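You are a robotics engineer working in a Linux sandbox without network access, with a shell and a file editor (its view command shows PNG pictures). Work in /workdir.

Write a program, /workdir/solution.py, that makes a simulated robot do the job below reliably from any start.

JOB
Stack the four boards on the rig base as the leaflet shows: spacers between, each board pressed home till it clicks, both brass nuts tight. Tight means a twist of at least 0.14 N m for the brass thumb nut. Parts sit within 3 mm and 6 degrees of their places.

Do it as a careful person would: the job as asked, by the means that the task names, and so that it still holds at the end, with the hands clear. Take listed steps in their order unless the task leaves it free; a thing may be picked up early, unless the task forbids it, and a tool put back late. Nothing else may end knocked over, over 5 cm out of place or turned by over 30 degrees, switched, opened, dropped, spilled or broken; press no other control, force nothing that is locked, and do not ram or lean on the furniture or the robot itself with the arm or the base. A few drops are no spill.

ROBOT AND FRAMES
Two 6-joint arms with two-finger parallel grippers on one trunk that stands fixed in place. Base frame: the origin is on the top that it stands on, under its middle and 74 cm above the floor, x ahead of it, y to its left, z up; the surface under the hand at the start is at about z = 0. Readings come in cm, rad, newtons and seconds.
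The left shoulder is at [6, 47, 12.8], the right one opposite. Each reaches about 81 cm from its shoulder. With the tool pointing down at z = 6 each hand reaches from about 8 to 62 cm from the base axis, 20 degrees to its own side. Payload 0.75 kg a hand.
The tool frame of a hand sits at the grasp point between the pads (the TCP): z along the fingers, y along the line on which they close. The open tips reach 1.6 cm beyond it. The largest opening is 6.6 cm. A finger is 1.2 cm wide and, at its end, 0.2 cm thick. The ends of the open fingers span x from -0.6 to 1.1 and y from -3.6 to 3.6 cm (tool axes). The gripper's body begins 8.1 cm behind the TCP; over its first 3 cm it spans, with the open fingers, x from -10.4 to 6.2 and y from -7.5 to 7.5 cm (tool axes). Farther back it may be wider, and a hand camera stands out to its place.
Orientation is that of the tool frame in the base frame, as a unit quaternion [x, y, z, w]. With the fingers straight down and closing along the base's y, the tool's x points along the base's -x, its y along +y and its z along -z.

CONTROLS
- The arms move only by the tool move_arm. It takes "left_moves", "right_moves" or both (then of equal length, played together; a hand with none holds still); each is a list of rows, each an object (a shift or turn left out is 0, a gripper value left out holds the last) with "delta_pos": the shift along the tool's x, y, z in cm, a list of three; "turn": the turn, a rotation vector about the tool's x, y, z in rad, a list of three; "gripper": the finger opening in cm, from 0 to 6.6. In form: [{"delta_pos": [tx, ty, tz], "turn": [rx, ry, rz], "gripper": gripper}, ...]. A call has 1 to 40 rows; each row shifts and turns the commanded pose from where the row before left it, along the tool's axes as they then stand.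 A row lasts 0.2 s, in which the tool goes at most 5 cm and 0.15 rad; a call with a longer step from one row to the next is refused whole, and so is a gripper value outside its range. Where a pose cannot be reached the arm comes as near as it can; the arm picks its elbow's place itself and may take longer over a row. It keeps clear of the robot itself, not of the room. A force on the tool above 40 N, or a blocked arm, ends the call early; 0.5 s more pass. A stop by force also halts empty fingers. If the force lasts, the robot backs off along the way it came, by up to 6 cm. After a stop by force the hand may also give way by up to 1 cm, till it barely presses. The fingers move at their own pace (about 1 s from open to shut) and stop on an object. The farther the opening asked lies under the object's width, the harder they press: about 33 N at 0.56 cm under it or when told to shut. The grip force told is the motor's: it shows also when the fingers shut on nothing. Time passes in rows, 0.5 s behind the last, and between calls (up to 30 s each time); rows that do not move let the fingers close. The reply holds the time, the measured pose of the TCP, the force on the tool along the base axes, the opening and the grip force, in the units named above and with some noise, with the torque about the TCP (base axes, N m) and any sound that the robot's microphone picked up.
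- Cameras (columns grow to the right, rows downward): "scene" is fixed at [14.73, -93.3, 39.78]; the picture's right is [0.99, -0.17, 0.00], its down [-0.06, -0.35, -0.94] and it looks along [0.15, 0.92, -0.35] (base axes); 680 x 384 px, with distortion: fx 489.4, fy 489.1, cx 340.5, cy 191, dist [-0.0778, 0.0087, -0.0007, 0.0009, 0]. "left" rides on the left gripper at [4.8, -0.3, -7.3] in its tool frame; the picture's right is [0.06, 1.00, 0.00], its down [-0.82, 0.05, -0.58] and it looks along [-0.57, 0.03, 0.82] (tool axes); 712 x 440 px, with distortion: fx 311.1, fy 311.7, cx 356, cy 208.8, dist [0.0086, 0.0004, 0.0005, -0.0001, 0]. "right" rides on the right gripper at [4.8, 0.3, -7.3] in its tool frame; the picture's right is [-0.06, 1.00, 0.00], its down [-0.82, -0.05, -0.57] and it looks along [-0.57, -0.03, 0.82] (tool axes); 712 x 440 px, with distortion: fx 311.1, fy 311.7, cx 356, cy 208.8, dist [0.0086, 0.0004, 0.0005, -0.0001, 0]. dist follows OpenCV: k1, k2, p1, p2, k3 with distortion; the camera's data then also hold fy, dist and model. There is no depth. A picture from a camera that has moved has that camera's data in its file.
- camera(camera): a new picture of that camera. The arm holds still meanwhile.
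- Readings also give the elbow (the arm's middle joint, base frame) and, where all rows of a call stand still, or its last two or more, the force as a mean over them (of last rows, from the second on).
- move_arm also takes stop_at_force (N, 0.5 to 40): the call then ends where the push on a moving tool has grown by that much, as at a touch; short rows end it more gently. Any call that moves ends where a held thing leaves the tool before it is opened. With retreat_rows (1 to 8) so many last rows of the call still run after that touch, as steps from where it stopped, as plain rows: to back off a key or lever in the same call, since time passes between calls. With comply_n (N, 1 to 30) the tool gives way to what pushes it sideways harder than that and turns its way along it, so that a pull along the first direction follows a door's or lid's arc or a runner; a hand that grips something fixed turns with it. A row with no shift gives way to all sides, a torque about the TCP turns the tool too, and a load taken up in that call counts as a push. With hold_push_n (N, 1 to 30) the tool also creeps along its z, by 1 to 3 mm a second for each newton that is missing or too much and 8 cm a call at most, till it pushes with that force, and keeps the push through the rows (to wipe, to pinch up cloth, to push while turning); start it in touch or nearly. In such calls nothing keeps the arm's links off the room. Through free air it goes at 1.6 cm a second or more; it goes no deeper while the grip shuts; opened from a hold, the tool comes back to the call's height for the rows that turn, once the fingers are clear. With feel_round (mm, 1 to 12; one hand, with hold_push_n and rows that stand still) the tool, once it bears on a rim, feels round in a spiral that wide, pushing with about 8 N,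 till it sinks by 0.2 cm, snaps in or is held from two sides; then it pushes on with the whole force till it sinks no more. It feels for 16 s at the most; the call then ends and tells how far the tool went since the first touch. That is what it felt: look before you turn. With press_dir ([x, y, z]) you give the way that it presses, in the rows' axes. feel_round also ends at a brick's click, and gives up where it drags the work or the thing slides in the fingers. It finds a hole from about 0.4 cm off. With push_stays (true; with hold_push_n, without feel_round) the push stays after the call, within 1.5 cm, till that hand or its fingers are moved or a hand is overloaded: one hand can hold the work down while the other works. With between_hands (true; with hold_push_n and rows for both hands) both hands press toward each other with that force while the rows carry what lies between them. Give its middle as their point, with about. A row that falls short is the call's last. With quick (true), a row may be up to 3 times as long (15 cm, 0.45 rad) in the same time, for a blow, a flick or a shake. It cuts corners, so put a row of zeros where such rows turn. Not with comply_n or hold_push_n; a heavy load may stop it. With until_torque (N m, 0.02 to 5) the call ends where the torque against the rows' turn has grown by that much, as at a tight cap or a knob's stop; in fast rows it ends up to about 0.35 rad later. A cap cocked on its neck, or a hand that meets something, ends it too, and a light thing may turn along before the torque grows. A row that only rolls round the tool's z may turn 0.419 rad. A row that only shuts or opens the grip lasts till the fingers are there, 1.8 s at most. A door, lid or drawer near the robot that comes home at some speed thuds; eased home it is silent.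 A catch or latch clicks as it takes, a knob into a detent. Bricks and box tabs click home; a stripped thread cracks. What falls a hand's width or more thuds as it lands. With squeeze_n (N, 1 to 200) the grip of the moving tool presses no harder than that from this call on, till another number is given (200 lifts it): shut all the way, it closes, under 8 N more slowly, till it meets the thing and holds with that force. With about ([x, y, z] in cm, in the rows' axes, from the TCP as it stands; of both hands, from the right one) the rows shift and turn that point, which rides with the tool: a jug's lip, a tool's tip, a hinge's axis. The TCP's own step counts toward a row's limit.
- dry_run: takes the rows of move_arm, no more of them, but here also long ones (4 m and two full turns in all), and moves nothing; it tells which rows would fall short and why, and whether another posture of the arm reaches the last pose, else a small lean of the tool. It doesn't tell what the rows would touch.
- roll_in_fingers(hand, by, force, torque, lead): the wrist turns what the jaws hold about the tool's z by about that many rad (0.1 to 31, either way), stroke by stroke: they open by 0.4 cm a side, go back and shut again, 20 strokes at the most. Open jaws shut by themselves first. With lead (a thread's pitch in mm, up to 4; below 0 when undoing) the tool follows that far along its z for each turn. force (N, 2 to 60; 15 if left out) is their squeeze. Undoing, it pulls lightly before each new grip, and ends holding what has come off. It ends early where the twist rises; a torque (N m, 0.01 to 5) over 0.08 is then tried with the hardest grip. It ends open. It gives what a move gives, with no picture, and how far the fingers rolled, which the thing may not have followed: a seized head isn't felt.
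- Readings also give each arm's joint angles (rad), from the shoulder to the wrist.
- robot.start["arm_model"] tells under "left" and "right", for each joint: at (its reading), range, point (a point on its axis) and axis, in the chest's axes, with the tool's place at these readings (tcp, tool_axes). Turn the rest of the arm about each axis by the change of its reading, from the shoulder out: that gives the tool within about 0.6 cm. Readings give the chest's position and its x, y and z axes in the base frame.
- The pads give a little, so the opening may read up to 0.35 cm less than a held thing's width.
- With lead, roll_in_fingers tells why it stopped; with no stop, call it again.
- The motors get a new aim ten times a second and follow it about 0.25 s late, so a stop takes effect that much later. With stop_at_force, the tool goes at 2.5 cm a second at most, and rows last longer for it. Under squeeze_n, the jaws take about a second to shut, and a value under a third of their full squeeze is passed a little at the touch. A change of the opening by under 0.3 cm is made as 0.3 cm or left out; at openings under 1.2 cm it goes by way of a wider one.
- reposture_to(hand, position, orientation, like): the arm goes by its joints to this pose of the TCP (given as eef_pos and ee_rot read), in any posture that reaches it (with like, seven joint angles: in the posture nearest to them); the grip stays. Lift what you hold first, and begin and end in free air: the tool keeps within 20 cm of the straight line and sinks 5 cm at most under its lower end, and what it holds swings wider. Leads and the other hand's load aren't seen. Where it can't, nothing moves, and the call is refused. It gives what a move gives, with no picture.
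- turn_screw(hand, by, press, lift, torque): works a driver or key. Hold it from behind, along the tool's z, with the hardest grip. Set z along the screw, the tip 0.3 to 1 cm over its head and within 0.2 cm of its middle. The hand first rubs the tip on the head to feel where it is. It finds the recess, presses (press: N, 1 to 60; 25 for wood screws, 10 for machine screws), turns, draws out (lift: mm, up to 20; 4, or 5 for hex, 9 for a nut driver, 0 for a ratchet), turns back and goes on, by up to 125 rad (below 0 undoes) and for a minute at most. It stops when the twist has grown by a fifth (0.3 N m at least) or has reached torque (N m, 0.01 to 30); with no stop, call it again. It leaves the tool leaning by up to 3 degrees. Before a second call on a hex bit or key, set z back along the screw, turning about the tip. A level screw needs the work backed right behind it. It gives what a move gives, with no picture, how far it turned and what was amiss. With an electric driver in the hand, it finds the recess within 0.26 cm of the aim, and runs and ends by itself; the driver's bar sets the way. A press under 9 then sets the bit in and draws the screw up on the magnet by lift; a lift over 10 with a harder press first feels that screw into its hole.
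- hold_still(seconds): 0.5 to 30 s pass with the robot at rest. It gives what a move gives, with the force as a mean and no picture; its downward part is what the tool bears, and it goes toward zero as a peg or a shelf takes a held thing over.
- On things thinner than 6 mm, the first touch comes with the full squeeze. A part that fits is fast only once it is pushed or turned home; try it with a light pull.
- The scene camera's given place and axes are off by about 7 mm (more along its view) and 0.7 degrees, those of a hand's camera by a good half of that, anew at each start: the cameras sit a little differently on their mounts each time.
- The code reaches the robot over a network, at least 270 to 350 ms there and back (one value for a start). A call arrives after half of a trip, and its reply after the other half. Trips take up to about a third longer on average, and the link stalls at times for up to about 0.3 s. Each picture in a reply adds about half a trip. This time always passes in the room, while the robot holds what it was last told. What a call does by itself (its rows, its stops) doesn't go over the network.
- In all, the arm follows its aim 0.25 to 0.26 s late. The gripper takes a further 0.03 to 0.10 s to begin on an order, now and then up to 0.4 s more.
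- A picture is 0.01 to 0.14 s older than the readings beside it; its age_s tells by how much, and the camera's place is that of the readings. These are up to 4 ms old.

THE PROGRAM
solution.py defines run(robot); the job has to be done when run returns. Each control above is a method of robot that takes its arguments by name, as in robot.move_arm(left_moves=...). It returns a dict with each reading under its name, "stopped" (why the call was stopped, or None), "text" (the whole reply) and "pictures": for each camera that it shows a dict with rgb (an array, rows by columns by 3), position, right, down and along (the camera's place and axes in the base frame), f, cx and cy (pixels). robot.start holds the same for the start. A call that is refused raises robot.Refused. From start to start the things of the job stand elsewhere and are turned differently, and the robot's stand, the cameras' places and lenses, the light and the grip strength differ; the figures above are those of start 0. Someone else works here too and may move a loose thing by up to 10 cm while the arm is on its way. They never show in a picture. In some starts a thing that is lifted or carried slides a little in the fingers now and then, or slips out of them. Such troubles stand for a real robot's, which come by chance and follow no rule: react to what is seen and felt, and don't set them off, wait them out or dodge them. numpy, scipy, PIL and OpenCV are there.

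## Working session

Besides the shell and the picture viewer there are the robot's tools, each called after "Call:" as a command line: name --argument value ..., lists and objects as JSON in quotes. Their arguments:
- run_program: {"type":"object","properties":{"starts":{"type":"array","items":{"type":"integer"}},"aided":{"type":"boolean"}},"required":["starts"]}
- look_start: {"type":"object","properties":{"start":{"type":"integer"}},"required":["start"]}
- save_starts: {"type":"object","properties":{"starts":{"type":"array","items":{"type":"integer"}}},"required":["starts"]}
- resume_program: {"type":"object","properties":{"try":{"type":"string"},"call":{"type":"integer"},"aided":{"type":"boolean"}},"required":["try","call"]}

Start 0 reads:
clock: 0.0
left_eef_pos: [39.6, 47.12, 25.85]
left_ee_rot: [0.0, 1.0, 0.0, -0.01]
left_wrist_force: [0.6, -0.1, -0.6]
left_ft_torque: [0.01, -0.01, 0.0]
left_opening: 6.6
left_gripper_force: 0.0
left_joint angles: [-0.003, -0.061, 0.0, 1.543, 0.0, 1.681, -0.005]
left_elbow: [10.1, 46.99, 43.09]
right_eef_pos: [26.44, -38.41, 26.5]
right_ee_rot: [-0.002, 1.0, -0.003, -0.007]
right_wrist_force: [-0.6, 0.5, -0.5]
right_ft_torque: [-0.01, -0.01, 0.05]
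right_opening: 6.6
right_gripper_force: 0.0
right_joint angles: [0.398, -0.435, 0.0, 1.874, 0.0, 1.719, 0.393]
right_elbow: [-0.69, -49.81, 42.51]
chest position: [0.01, -0.0, 12.8]
chest axes: [[1.0, 0.0, 0.0], [0.0, 1.0, 0.0], [0.0, 0.0, 1.0]]
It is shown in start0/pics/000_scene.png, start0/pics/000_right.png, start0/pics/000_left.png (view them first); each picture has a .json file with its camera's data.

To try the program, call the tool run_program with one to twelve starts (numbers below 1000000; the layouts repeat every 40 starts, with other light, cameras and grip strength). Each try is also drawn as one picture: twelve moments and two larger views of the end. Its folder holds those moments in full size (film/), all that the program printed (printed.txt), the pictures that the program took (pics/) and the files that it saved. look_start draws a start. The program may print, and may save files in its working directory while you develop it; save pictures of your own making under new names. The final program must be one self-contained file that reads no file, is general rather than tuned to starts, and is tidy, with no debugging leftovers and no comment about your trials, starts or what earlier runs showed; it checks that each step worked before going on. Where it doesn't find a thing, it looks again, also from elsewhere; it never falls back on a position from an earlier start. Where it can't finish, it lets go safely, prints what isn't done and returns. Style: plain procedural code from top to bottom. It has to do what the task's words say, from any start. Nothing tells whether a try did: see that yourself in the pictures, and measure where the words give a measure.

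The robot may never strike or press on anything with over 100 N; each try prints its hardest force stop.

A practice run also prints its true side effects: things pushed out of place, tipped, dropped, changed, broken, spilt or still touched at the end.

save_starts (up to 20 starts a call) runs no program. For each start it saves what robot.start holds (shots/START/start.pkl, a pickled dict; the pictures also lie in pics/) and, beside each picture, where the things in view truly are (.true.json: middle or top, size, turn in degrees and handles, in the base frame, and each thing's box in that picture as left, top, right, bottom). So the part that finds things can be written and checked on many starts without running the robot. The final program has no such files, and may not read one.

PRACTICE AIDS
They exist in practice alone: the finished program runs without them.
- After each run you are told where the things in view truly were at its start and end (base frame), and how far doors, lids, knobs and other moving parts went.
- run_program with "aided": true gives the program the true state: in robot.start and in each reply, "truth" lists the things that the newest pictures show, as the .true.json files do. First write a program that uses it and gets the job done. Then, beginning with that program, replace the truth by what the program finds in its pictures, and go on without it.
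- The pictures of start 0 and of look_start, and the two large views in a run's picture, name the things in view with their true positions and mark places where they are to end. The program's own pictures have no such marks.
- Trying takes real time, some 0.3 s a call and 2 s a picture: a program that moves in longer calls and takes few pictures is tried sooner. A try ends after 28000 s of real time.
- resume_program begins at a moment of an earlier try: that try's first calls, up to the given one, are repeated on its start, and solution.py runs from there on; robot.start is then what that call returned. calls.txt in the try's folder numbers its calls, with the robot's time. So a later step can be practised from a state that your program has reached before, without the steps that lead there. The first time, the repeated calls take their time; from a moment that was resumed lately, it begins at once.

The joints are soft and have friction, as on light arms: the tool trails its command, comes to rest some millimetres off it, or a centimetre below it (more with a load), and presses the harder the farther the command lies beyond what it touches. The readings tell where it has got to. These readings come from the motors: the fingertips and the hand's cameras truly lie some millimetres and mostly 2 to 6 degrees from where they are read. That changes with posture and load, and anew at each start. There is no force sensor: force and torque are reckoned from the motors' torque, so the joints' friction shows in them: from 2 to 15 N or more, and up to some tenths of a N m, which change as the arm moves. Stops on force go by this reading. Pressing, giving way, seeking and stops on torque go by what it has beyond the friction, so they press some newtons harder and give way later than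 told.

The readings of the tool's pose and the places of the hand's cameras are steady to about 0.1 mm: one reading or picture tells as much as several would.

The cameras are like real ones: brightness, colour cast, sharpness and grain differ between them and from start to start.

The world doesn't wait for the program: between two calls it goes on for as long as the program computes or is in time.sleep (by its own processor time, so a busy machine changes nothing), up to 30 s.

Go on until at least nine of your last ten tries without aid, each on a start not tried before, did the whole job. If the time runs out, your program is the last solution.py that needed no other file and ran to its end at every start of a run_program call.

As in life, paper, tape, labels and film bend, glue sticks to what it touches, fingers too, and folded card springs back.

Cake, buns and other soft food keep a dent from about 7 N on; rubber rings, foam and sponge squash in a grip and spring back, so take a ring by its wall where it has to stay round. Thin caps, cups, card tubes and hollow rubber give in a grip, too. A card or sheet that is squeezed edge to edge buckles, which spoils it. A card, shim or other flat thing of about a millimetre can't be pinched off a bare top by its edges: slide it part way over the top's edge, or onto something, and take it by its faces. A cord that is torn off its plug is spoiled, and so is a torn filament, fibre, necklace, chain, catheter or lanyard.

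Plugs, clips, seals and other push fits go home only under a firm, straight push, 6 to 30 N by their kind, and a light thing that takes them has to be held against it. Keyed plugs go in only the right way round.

```bash
cd /workdir; ls -laR . | head -50; cat start0/pics/*.json; nproc; free -g; python3 -c "import cv2, scipy, numpy; print(cv2.__version__, scipy.__version__, numpy.__version__)"
```

```text
.:
total 16
drwxr-xr-x  4 agent agent 4096 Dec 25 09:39 .
drwxr-xr-x 22 root  root  4096 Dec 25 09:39 ..
drwxr-xr-x  2 agent agent 4096 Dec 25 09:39 pics
drwxr-xr-x  3 agent agent 4096 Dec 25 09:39 start0

./pics:
total 8
drwxr-xr-x 2 agent agent 4096 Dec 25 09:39 .
drwxr-xr-x 4 agent agent 4096 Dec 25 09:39 ..

./start0:
total 12
drwxr-xr-x 3 agent agent 4096 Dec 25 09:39 .
drwxr-xr-x 4 agent agent 4096 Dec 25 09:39 ..
drwxr-xr-x 2 agent agent 4096 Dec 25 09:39 pics

./start0/pics:
total 1188
drwxr-xr-x 2 agent agent   4096 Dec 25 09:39 .
drwxr-xr-x 3 agent agent   4096 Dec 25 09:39 ..
-rw-r--r-- 1 agent agent    272 Jan  1  1970 000_left.json
-rw-r--r-- 1 agent agent 394122 Jan  1  1970 000_left.png
-rw-r--r-- 1 agent agent    274 Jan  1  1970 000_right.json
-rw-r--r-- 1 agent agent 421667 Jan  1  1970 000_right.png
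-rw-r--r-- 1 agent agent    272 Jan  1  1970 000_scene.json
-rw-r--r-- 1 agent agent 375885 Jan  1  1970 000_scene.png
{"position": [34.92, 46.96, 33.23], "right": [-0.0586, 0.9982, 0.0002], "down": [0.8274, 0.0484, 0.5596], "along": [0.5586, 0.033, -0.8288], "f": 311.1, "cx": 356.0, "cy": 208.8, "fy": 311.7, "dist": [0.0086, 0.0004, 0.0005, -0.0001, 0], "model": "radial", "age_s": 0.075}{"position": [21.82, -38.2, 33.91], "right": [0.0564, 0.9984, -0.0075], "down": [0.8248, -0.0423, 0.5639], "along": [0.5627, -0.038, -0.8258], "f": 311.1, "cx": 356.0, "cy": 208.8, "fy": 311.7, "dist": [0.0086, 0.0004, 0.0005, -0.0001, 0], "model": "radial", "age_s": 0.091}{"position": [14.73, -93.3, 39.78], "right": [0.9862, -0.1655, 0.0], "down": [-0.058, -0.3455, -0.9366], "along": [0.155, 0.9237, -0.3503], "f": 489.4, "cx": 340.5, "cy": 191.0, "fy": 489.1, "dist": [-0.0778, 0.0087, -0.0007, 0.0009, 0], "model": "radial", "age_s": 0.099}2
               total        used        free      shared  buff/cache   available
Mem:               3           0           3           0           0           3
Swap:              0           0           0
4.12.0 1.16.1 2.3.5
```

View /workdir/start0/pics/000_scene.png

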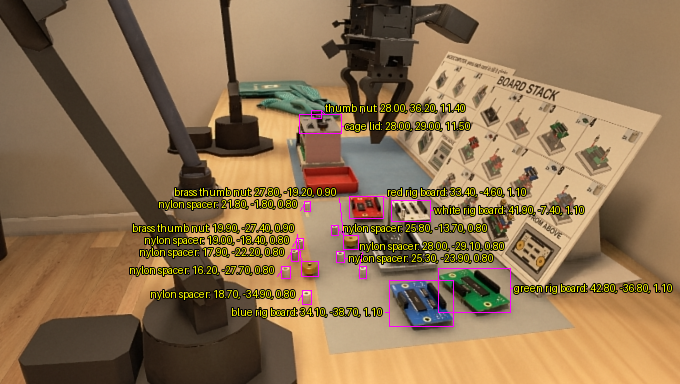

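View /workdir/start0/pics/000_right.png

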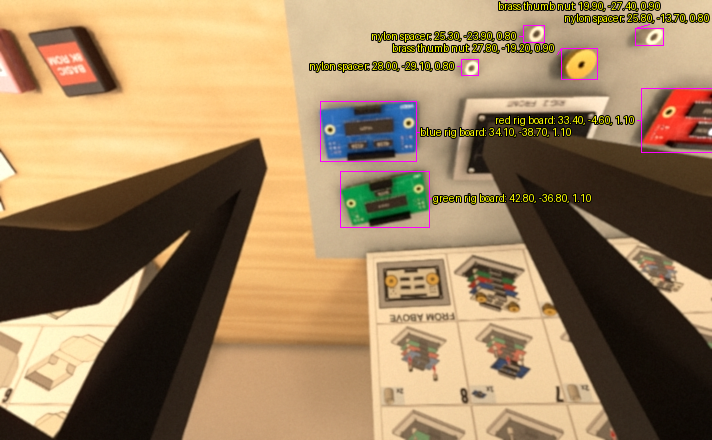

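View /workdir/start0/pics/000_left.png

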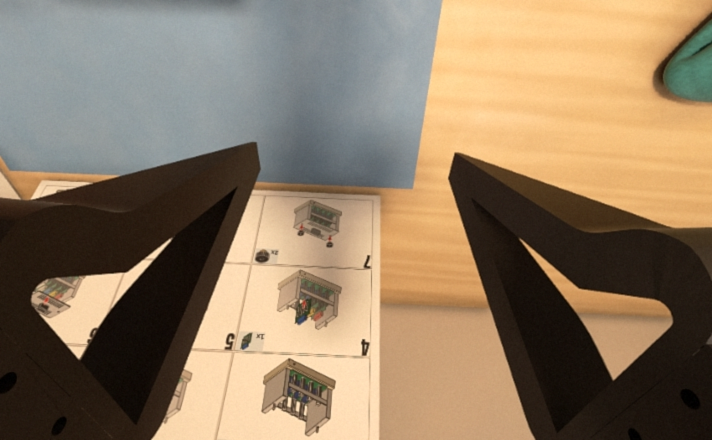

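Call:
save_starts --starts '[0,1,2,3,4,5,6,7,8,9,10,11,12,13,14,15,16,17,18,19]'

```text
shots/0: start.pkl, pics/000_scene.true.json, pics/000_right.true.json, pics/000_left.true.json
shots/1: start.pkl, pics/000_scene.true.json, pics/000_right.true.json, pics/000_left.true.json
shots/2: start.pkl, pics/000_scene.true.json, pics/000_right.true.json, pics/000_left.true.json
shots/3: start.pkl, pics/000_scene.true.json, pics/000_right.true.json, pics/000_left.true.json
shots/4: start.pkl, pics/000_scene.true.json, pics/000_right.true.json, pics/000_left.true.json
shots/5: start.pkl, pics/000_scene.true.json, pics/000_right.true.json, pics/000_left.true.json
shots/6: start.pkl, pics/000_scene.true.json, pics/000_right.true.json, pics/000_left.true.json
shots/7: start.pkl, pics/000_scene.true.json, pics/000_right.true.json, pics/000_left.true.json
shots/8: start.pkl, pics/000_scene.true.json, pics/000_right.true.json, pics/000_left.true.json
shots/9: start.pkl, pics/000_scene.true.json, pics/000_right.true.json, pics/000_left.true.json
shots/10: start.pkl, pics/000_scene.true.json, pics/000_right.true.json, pics/000_left.true.json
shots/11: start.pkl, pics/000_scene.true.json, pics/000_right.true.json, pics/000_left.true.json
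shots/12: start.pkl, pics/000_scene.true.json, pics/000_right.true.json, pics/000_left.true.json
shots/13: start.pkl, pics/000_scene.true.json, pics/000_right.true.json, pics/000_left.true.json
shots/14: start.pkl, pics/000_scene.true.json, pics/000_right.true.json, pics/000_left.true.json
start 15: the simulator could not run this start; take another
shots/16: start.pkl, pics/000_scene.true.json, pics/000_right.true.json, pics/000_left.true.json
shots/17: start.pkl, pics/000_scene.true.json, pics/000_right.true.json, pics/000_left.true.json
shots/18: start.pkl, pics/000_scene.true.json, pics/000_right.true.json, pics/000_left.true.json
shots/19: start.pkl, pics/000_scene.true.json, pics/000_right.true.json, pics/000_left.true.json
```

Call:
look_start --start 1

```text
clock: 0.0
left_eef_pos: [28.71, -0.99, 21.01]
left_ee_rot: [0.004, 1.0, 0.01, -0.005]
left_wrist_force: [-0.3, -1.3, -0.3]
left_ft_torque: [-0.01, -0.01, 0.03]
left_opening: 6.6
left_gripper_force: 0.1
left_joint angles: [1.127, 0.853, 0.0, 0.271, 0.0, 2.04, 1.119]
left_elbow: [17.41, 22.99, 27.99]
right_eef_pos: [28.1, -31.08, 29.91]
right_ee_rot: [0.0, 1.0, -0.004, -0.007]
right_wrist_force: [0.4, -0.2, 0.7]
right_ft_torque: [0.01, 0.01, 0.0]
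right_opening: 6.6
right_gripper_force: 0.0
right_joint angles: [0.623, -0.253, 0.0, 1.604, 0.002, 1.806, 0.623]
right_elbow: [4.61, -48.0, 43.31]
chest position: [0.01, 0.0, 12.79]
chest axes: [[1.0, 0.0004, 0.0], [-0.0004, 1.0, 0.0], [0.0, 0.0, 1.0]]
pictures: runs/002_start1/pics/000_scene.png, runs/002_start1/pics/000_right.png, runs/002_start1/pics/000_left.png
```

```bash
cd /workdir; ls shots/0 shots/0/pics; cat shots/0/pics/000_scene.true.json | python3 -m json.tool | tr -d '\n' | sed 's/  */ /g' | sed 's/}, {/},\n{/g'; echo; python3 -c "
import pickle
d=pickle.load(open('shots/0/start.pkl','rb'))
for k,v in d.items():
    if k=='pictures':
        for c,p in v.items(): print(c,{a:(b.shape if a=='rgb' else b) for a,b in p.items()})
    else: print(k,repr(v))
"
```

```text
shots/0:
pics
start.pkl

shots/0/pics:
000_left.json
000_left.png
000_left.true.json
000_right.json
000_right.png
000_right.true.json
000_scene.json
000_scene.png
000_scene.true.json
{ "time_s": 0.0, "things": [ { "name": "nylon spacer", "centre": [ 17.9, -22.2, 0.8 ], "size": [ 1.1, 1.1, 1.5 ], "yaw": -118.0, "tilt": 0, "foot_top_z": [ 0.0, 1.5 ], "box": [ 291, 249, 298, 261 ] },
{ "name": "nylon spacer", "centre": [ 25.3, -23.9, 0.8 ], "size": [ 1.1, 1.1, 1.5 ], "yaw": -116.0, "tilt": 0, "foot_top_z": [ 0.0, 1.5 ], "box": [ 336, 251, 344, 262 ] },
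{ "name": "nylon spacer", "centre": [ 25.8, -13.7, 0.8 ], "size": [ 1.1, 1.1, 1.5 ], "yaw": -59.0, "tilt": 0, "foot_top_z": [ 0.0, 1.5 ], "box": [ 331, 225, 338, 235 ] },
{ "name": "nylon spacer", "centre": [ 16.2, -27.7, 0.8 ], "size": [ 1.1, 1.1, 1.5 ], "yaw": -119.0, "tilt": 0, "foot_top_z": [ 0.0, 1.5 ], "box": [ 281, 266, 290, 278 ] },
{ "name": "nylon spacer", "centre": [ 19.0, -18.4, 0.8 ], "size": [ 1.1, 1.1, 1.5 ], "yaw": -109.0, "tilt": 0, "foot_top_z": [ 0.0, 1.5 ], "box": [ 296, 238, 303, 249 ] },
{ "name": "nylon spacer", "centre": [ 28.0, -29.1, 0.8 ], "size": [ 1.1, 1.1, 1.5 ], "yaw": -72.0, "tilt": 0, "foot_top_z": [ 0.0, 1.5 ], "box": [ 359, 266, 366, 278 ] },
{ "name": "nylon spacer", "centre": [ 21.8, -1.8, 0.8 ], "size": [ 1.1, 1.1, 1.5 ], "yaw": 18.0, "tilt": 0, "foot_top_z": [ 0.0, 1.5 ], "box": [ 304, 201, 310, 211 ] },
{ "name": "nylon spacer", "centre": [ 18.7, -34.9, 0.8 ], "size": [ 1.1, 1.1, 1.5 ], "yaw": 158.0, "tilt": 0, "foot_top_z": [ 0.0, 1.5 ], "box": [ 302, 290, 311, 304 ] },
{ "name": "green rig board", "centre": [ 42.8, -36.8, 1.1 ], "size": [ 10.0, 5.6, 2.3 ], "yaw": -76.0, "tilt": 0, "foot_top_z": [ 0.0, 2.3 ], "box": [ 438, 268, 510, 312 ] },
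{ "name": "red rig board", "centre": [ 33.4, -4.6, 1.1 ], "size": [ 10.0, 5.6, 2.3 ], "yaw": -94.0, "tilt": 0, "foot_top_z": [ 0.0, 2.3 ], "box": [ 349, 196, 383, 218 ] },
{ "name": "blue rig board", "centre": [ 34.1, -38.7, 1.1 ], "size": [ 10.0, 5.6, 2.3 ], "yaw": -86.0, "tilt": 0, "foot_top_z": [ 0.0, 2.3 ], "box": [ 389, 280, 453, 326 ] },
{ "name": "white rig board", "centre": [ 41.9, -7.4, 1.1 ], "size": [ 10.0, 5.6, 2.3 ], "yaw": -92.0, "tilt": 0, "foot_top_z": [ 0.0, 2.3 ], "box": [ 391, 200, 430, 221 ] },
{ "name": "brass thumb nut", "centre": [ 27.8, -19.2, 0.9 ], "size": [ 2.3, 2.3, 1.7 ], "yaw": -92.0, "tilt": 0, "foot_top_z": [ 0.0, 1.7 ], "box": [ 343, 235, 358, 249 ] },
{ "name": "brass thumb nut", "centre": [ 19.9, -27.4, 0.9 ], "size": [ 2.3, 2.3, 1.7 ], "yaw": -171.0, "tilt": 0, "foot_top_z": [ 0.0, 1.7 ], "box": [ 301, 261, 318, 276 ] },
{ "name": "thumb nut", "centre": [ 28.0, 36.2, 11.4 ], "size": [ 2.3, 2.3, 1.7 ], "yaw": -90.0, "tilt": 0, "foot_top_z": [ 10.5, 12.2 ], "box": [ 311, 110, 321, 118 ] },
{ "name": "cage lid", "centre": [ 28.0, 29.0, 11.5 ], "size": [ 16.4, 9.0, 2.5 ], "yaw": -90.0, "tilt": 0, "foot_top_z": [ 10.3, 12.8 ], "box": [ 299, 114, 341, 133 ] } ]}
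stopped None
text 'clock: 0.0\nleft_eef_pos: [39.6, 47.12, 25.85]\nleft_ee_rot: [0.0, 1.0, 0.0, -0.01]\nleft_wrist_force: [0.6, -0.1, -0.6]\nleft_ft_torque: [0.01, -0.01, 0.0]\nleft_opening: 6.6\nleft_gripper_force: 0.0\nleft_joint angles: [-0.003, -0.061, 0.0, 1.543, 0.0, 1.681, -0.005]\nleft_elbow: [10.1, 46.99, 43.09]\nright_eef_pos: [26.44, -38.41, 26.5]\nright_ee_rot: [-0.002, 1.0, -0.003, -0.007]\nright_wrist_force: [-0.6, 0.5, -0.5]\nright_ft_torque: [-0.01, -0.01, 0.05]\nright_opening: 6.6\nright_gripper_force: 0.0\nright_joint angles: [0.398, -0.435, 0.0, 1.874, 0.0, 1.719, 0.393]\nright_elbow: [-0.69, -49.81, 42.51]\nchest position: [0.01, -0.0, 12.8]\nchest axes: [[1.0, 0.0, 0.0], [0.0, 1.0, 0.0], [0.0, 0.0, 1.0]]'
clock 0.0
left_eef_pos [39.6, 47.12, 25.85]
left_ee_rot [0.0, 1.0, 0.0, -0.01]
left_wrist_force [0.6, -0.1, -0.6]
left_ft_torque [0.01, -0.01, 0.0]
left_opening 6.6
left_gripper_force 0.0
left_joint angles [-0.003, -0.061, 0.0, 1.543, 0.0, 1.681, -0.005]
left_elbow [10.1, 46.99, 43.09]
right_eef_pos [26.44, -38.41, 26.5]
right_ee_rot [-0.002, 1.0, -0.003, -0.007]
right_wrist_force [-0.6, 0.5, -0.5]
right_ft_torque [-0.01, -0.01, 0.05]
right_opening 6.6
right_gripper_force 0.0
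right_joint angles [0.398, -0.435, 0.0, 1.874, 0.0, 1.719, 0.393]
right_elbow [-0.69, -49.81, 42.51]
chest position [0.01, -0.0, 12.8]
chest axes [[1.0, 0.0, 0.0], [0.0, 1.0, 0.0], [0.0, 0.0, 1.0]]
scene {'position': array([ 14.73, -93.3 ,  39.78]), 'right': array([ 0.9862, -0.1655,  0.    ]), 'down': array([-0.058 , -0.3455, -0.9366]), 'along': array([ 0.155 ,  0.9237, -0.3503]), 'f': 489.4, 'cx': 340.5, 'cy': 191.0, 'fy': 489.1, 'dist': array([-0.0778,  0.0087, -0.0007,  0.0009,  0.    ]), 'model': 'radial', 'age_s': 0.099, 'rgb': (384, 680, 3)}
right {'position': array([ 21.82, -38.2 ,  33.91]), 'right': array([ 0.0564,  0.9984, -0.0075]), 'down': array([ 0.8248, -0.0423,  0.5639]), 'along': array([ 0.5627, -0.038 , -0.8258]), 'f': 311.1, 'cx': 356.0, 'cy': 208.8, 'fy': 311.7, 'dist': array([ 0.0086,  0.0004,  0.0005, -0.0001,  0.    ]), 'model': 'radial', 'age_s': 0.091, 'rgb': (440, 712, 3)}
left {'position': array([34.92, 46.96, 33.23]), 'right': array([-5.860e-02,  9.982e-01,  2.000e-04]), 'down': array([0.8274, 0.0484, 0.5596]), 'along': array([ 0.5586,  0.033 , -0.8288]), 'f': 311.1, 'cx': 356.0, 'cy': 208.8, 'fy': 311.7, 'dist': array([ 0.0086,  0.0004,  0.0005, -0.0001,  0.    ]), 'model': 'radial', 'age_s': 0.075, 'rgb': (440, 712, 3)}
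arm_model {'left': {'at': [-0.00401, -0.06161, 0.0, 1.54235, 0.00035, 1.68058, -0.00541], 'range': [[-3.05433, 3.05433], [-1.81514, 1.22173], [0.0, 0.0], [0.03491, 3.10669], [-3.05433, 3.05433], [-1.8326, 2.19911], [-3.05433, 3.05433]], 'point': [[6.0, 47.0, -4.8], [6.0, 47.0, 0.0], [6.0, 47.0, 0.0], [10.1, 47.02, 30.31], [30.02, 47.1, 32.11], [39.97, 47.14, 33.01], [39.77, 47.13, 22.54]], 'axis': [[0.0, 0.0, -1.0], [-0.0041, 1.0, 0.0], [0.0, 0.0, 0.0], [-0.0041, 1.0, 0.0], [-0.9959, -0.0041, -0.0899], [-0.004, 1.0, -0.0004], [0.0198, 0.0004, 0.9998]], 'slides': [False, False, False, False, False, False, False], 'tcp': [39.59, 47.13, 13.04], 'tool_axes': [[-0.9998, 0.0006, 0.019], [0.0006, 1.0, -0.0005], [-0.019, -0.0004, -0.9998]]}, 'right': {'at': [0.39759, -0.43511, 0.0, 1.87413, 0.00035, 1.7188, 0.39305], 'range': [[-3.05433, 3.05433], [-1.81514, 1.22173], [0.0, 0.0], [0.03491, 3.10669], [-3.05433, 3.05433], [-1.8326, 2.19911], [-3.05433, 3.05433]], 'point': [[6.0, -47.0, -4.8], [6.0, -47.0, 0.0], [6.0, -47.0, 0.0], [-0.68, -49.81, 29.72], [17.6, -42.13, 32.35], [26.74, -38.29, 33.66], [26.58, -38.35, 23.19]], 'axis': [[0.0, 0.0, 1.0], [-0.3872, 0.922, 0.0], [0.0, 0.0, 0.0], [-0.3872, 0.922, 0.0], [0.914, 0.3839, 0.1314], [-0.3873, 0.922, 0.0004], [-0.015, -0.0059, -0.9999]], 'slides': [False, False, False, False, False, False, False], 'tcp': [26.45, -38.41, 13.69], 'tool_axes': [[-0.9999, -0.0038, 0.0142], [-0.0039, 1.0, -0.0059], [-0.0142, -0.0059, -0.9999]]}}
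```

View /workdir/runs/002_start1/pics/000_scene.png

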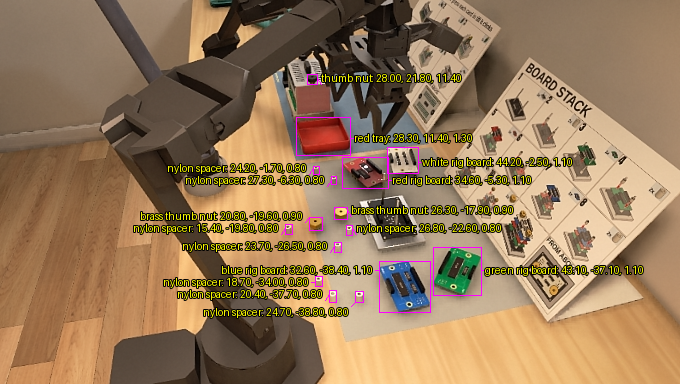

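View /workdir/runs/002_start1/pics/000_left.png

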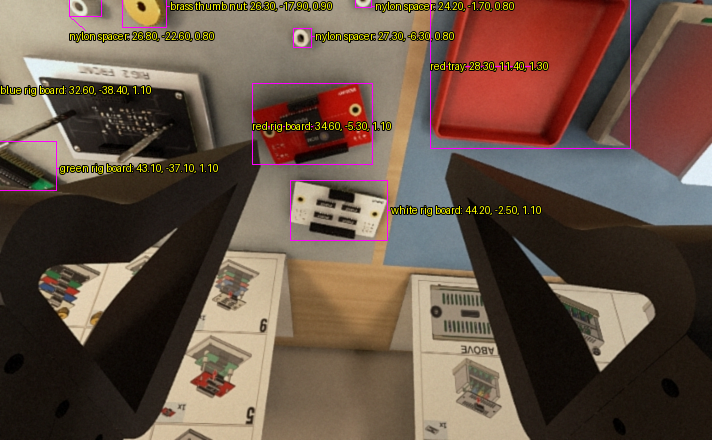

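```bash
cd /workdir; mkdir -p tmp; cat > mont.py <<'EOF'
import sys,cv2,numpy as np
def mont(files,out,cols=3,scale=1.0,labels=None):
    ims=[cv2.imread(f) if isinstance(f,str) else f for f in files]
    ims=[cv2.resize(i,None,fx=scale,fy=scale,interpolation=cv2.INTER_CUBIC if scale>1 else cv2.INTER_AREA) for i in ims]
    h=max(i.shape[0] for i in ims);w=max(i.shape[1] for i in ims)
    rows=(len(ims)+cols-1)//cols
    M=np.zeros((rows*h,cols*w,3),np.uint8)
    for k,i in enumerate(ims):
        i=i.copy()
        l=labels[k] if labels else (files[k][-30:] if isinstance(files[k],str) else str(k))
        cv2.putText(i,l,(3,14),0,0.45,(255,0,255),1)
        M[k//cols*h:k//cols*h+i.shape[0],k%cols*w:k%cols*w+i.shape[1]]=i
    cv2.imwrite(out,M)
if __name__=='__main__':
    mont(sys.argv[4:],sys.argv[1],int(sys.argv[2]),float(sys.argv[3]))
EOF
python3 mont.py tmp/m1.png 3 1.0 shots/{0,1,2,3,4,5,6,7,8}/pics/000_scene.png; python3 mont.py tmp/m2.png 3 1.0 shots/{9,10,11,12,13,14,16,17,18}/pics/000_scene.png
```

```text
(no output)
```

View /workdir/tmp/m1.png

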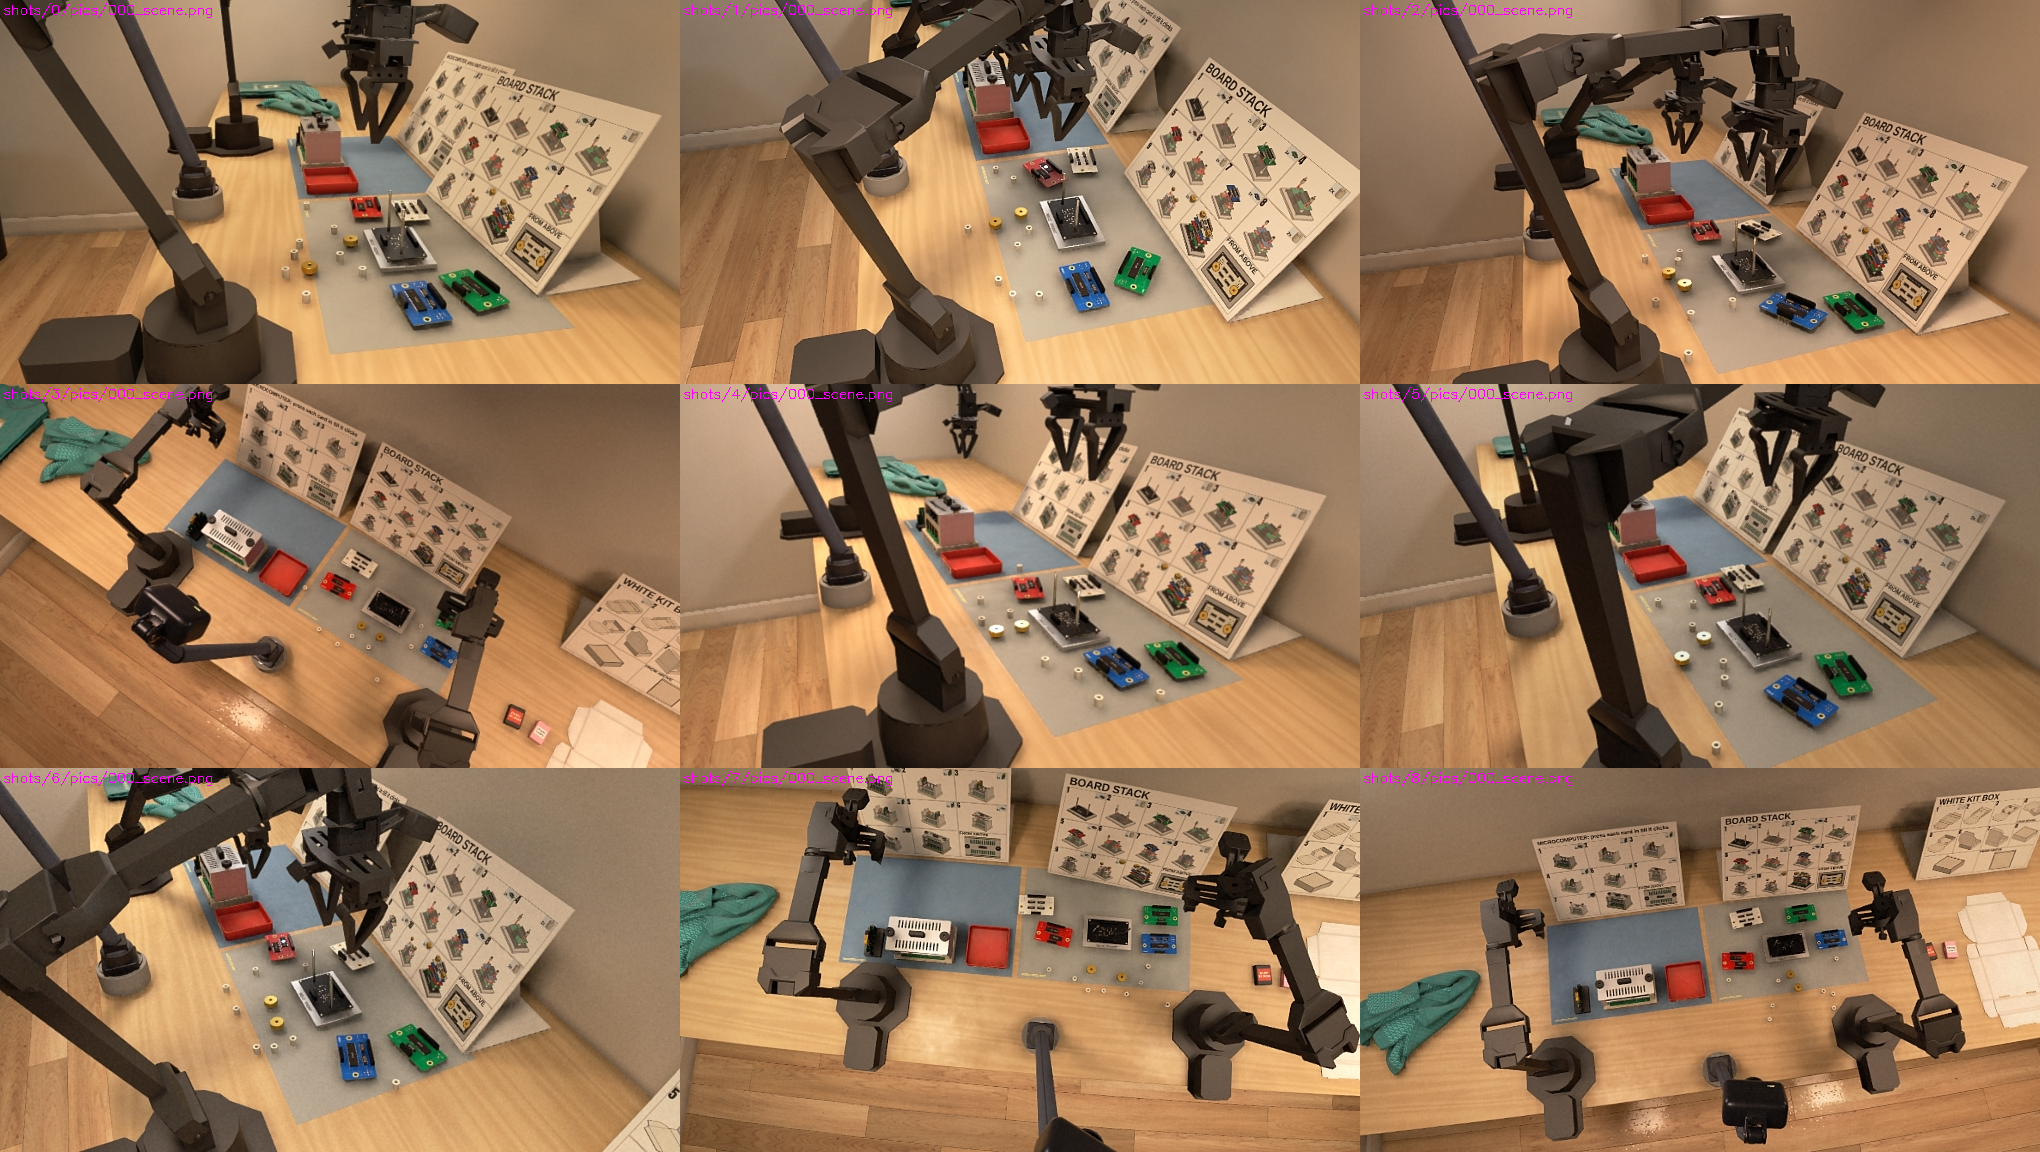

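View /workdir/tmp/m2.png

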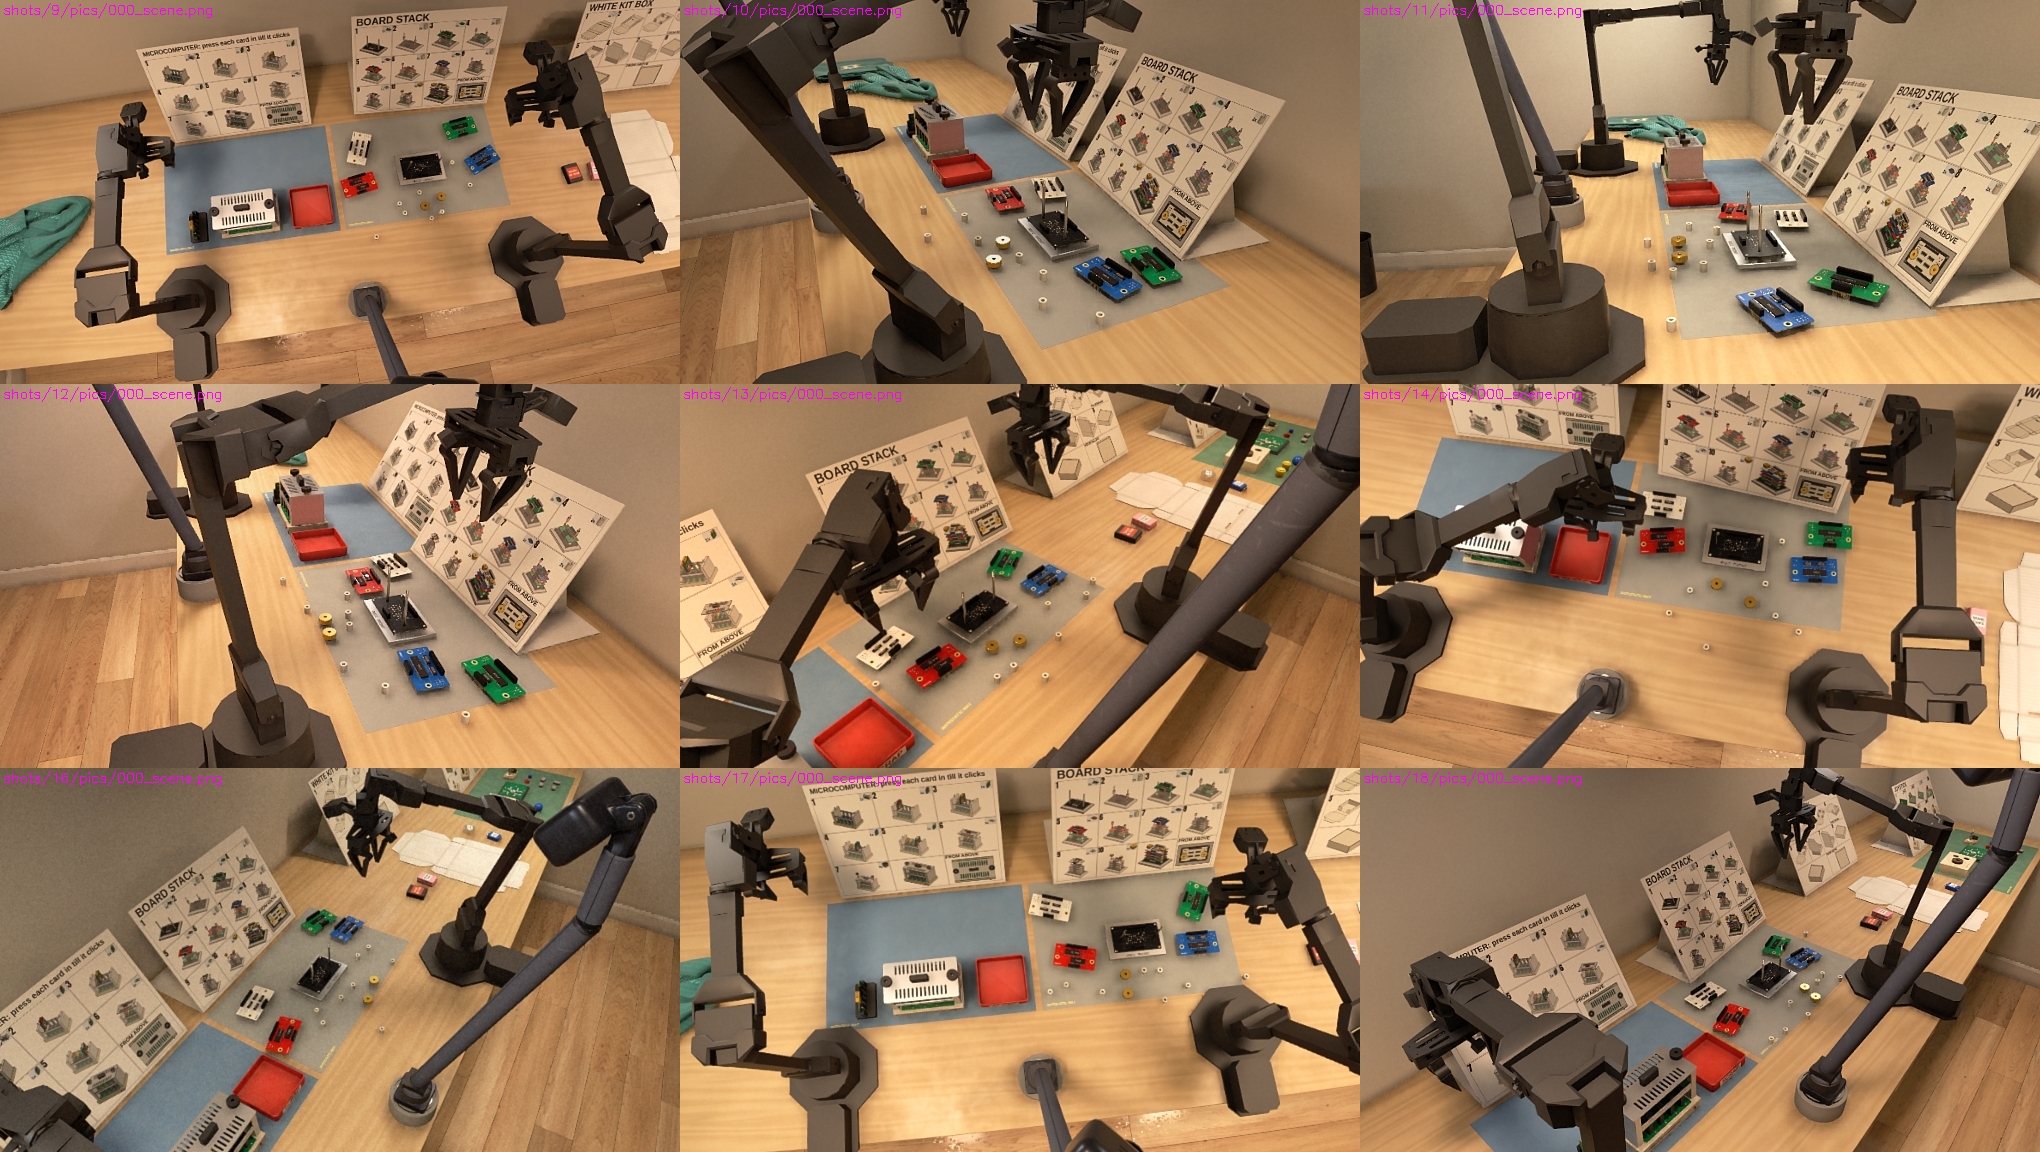

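Call:
save_starts --starts '[20,21,22,23,24,25,26,27,28,29,30,31,32,33,34,35,36,37,38,39]'

```text
shots/20: start.pkl, pics/000_scene.true.json, pics/000_right.true.json, pics/000_left.true.json
shots/21: start.pkl, pics/000_scene.true.json, pics/000_right.true.json, pics/000_left.true.json
shots/22: start.pkl, pics/000_scene.true.json, pics/000_right.true.json, pics/000_left.true.json
shots/23: start.pkl, pics/000_scene.true.json, pics/000_right.true.json, pics/000_left.true.json
shots/24: start.pkl, pics/000_scene.true.json, pics/000_right.true.json, pics/000_left.true.json
shots/25: start.pkl, pics/000_scene.true.json, pics/000_right.true.json, pics/000_left.true.json
shots/26: start.pkl, pics/000_scene.true.json, pics/000_right.true.json, pics/000_left.true.json
shots/27: start.pkl, pics/000_scene.true.json, pics/000_right.true.json, pics/000_left.true.json
shots/28: start.pkl, pics/000_scene.true.json, pics/000_right.true.json, pics/000_left.true.json
shots/29: start.pkl, pics/000_scene.true.json, pics/000_right.true.json, pics/000_left.true.json
shots/30: start.pkl, pics/000_scene.true.json, pics/000_right.true.json, pics/000_left.true.json
shots/31: start.pkl, pics/000_scene.true.json, pics/000_right.true.json, pics/000_left.true.json
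shots/32: start.pkl, pics/000_scene.true.json, pics/000_right.true.json, pics/000_left.true.json
shots/33: start.pkl, pics/000_scene.true.json, pics/000_right.true.json, pics/000_left.true.json
shots/34: start.pkl, pics/000_scene.true.json, pics/000_right.true.json, pics/000_left.true.json
shots/35: start.pkl, pics/000_scene.true.json, pics/000_right.true.json, pics/000_left.true.json
shots/36: start.pkl, pics/000_scene.true.json, pics/000_right.true.json, pics/000_left.true.json
shots/37: start.pkl, pics/000_scene.true.json, pics/000_right.true.json, pics/000_left.true.json
shots/38: start.pkl, pics/000_scene.true.json, pics/000_right.true.json, pics/000_left.true.json
shots/39: start.pkl, pics/000_scene.true.json, pics/000_right.true.json, pics/000_left.true.json
```

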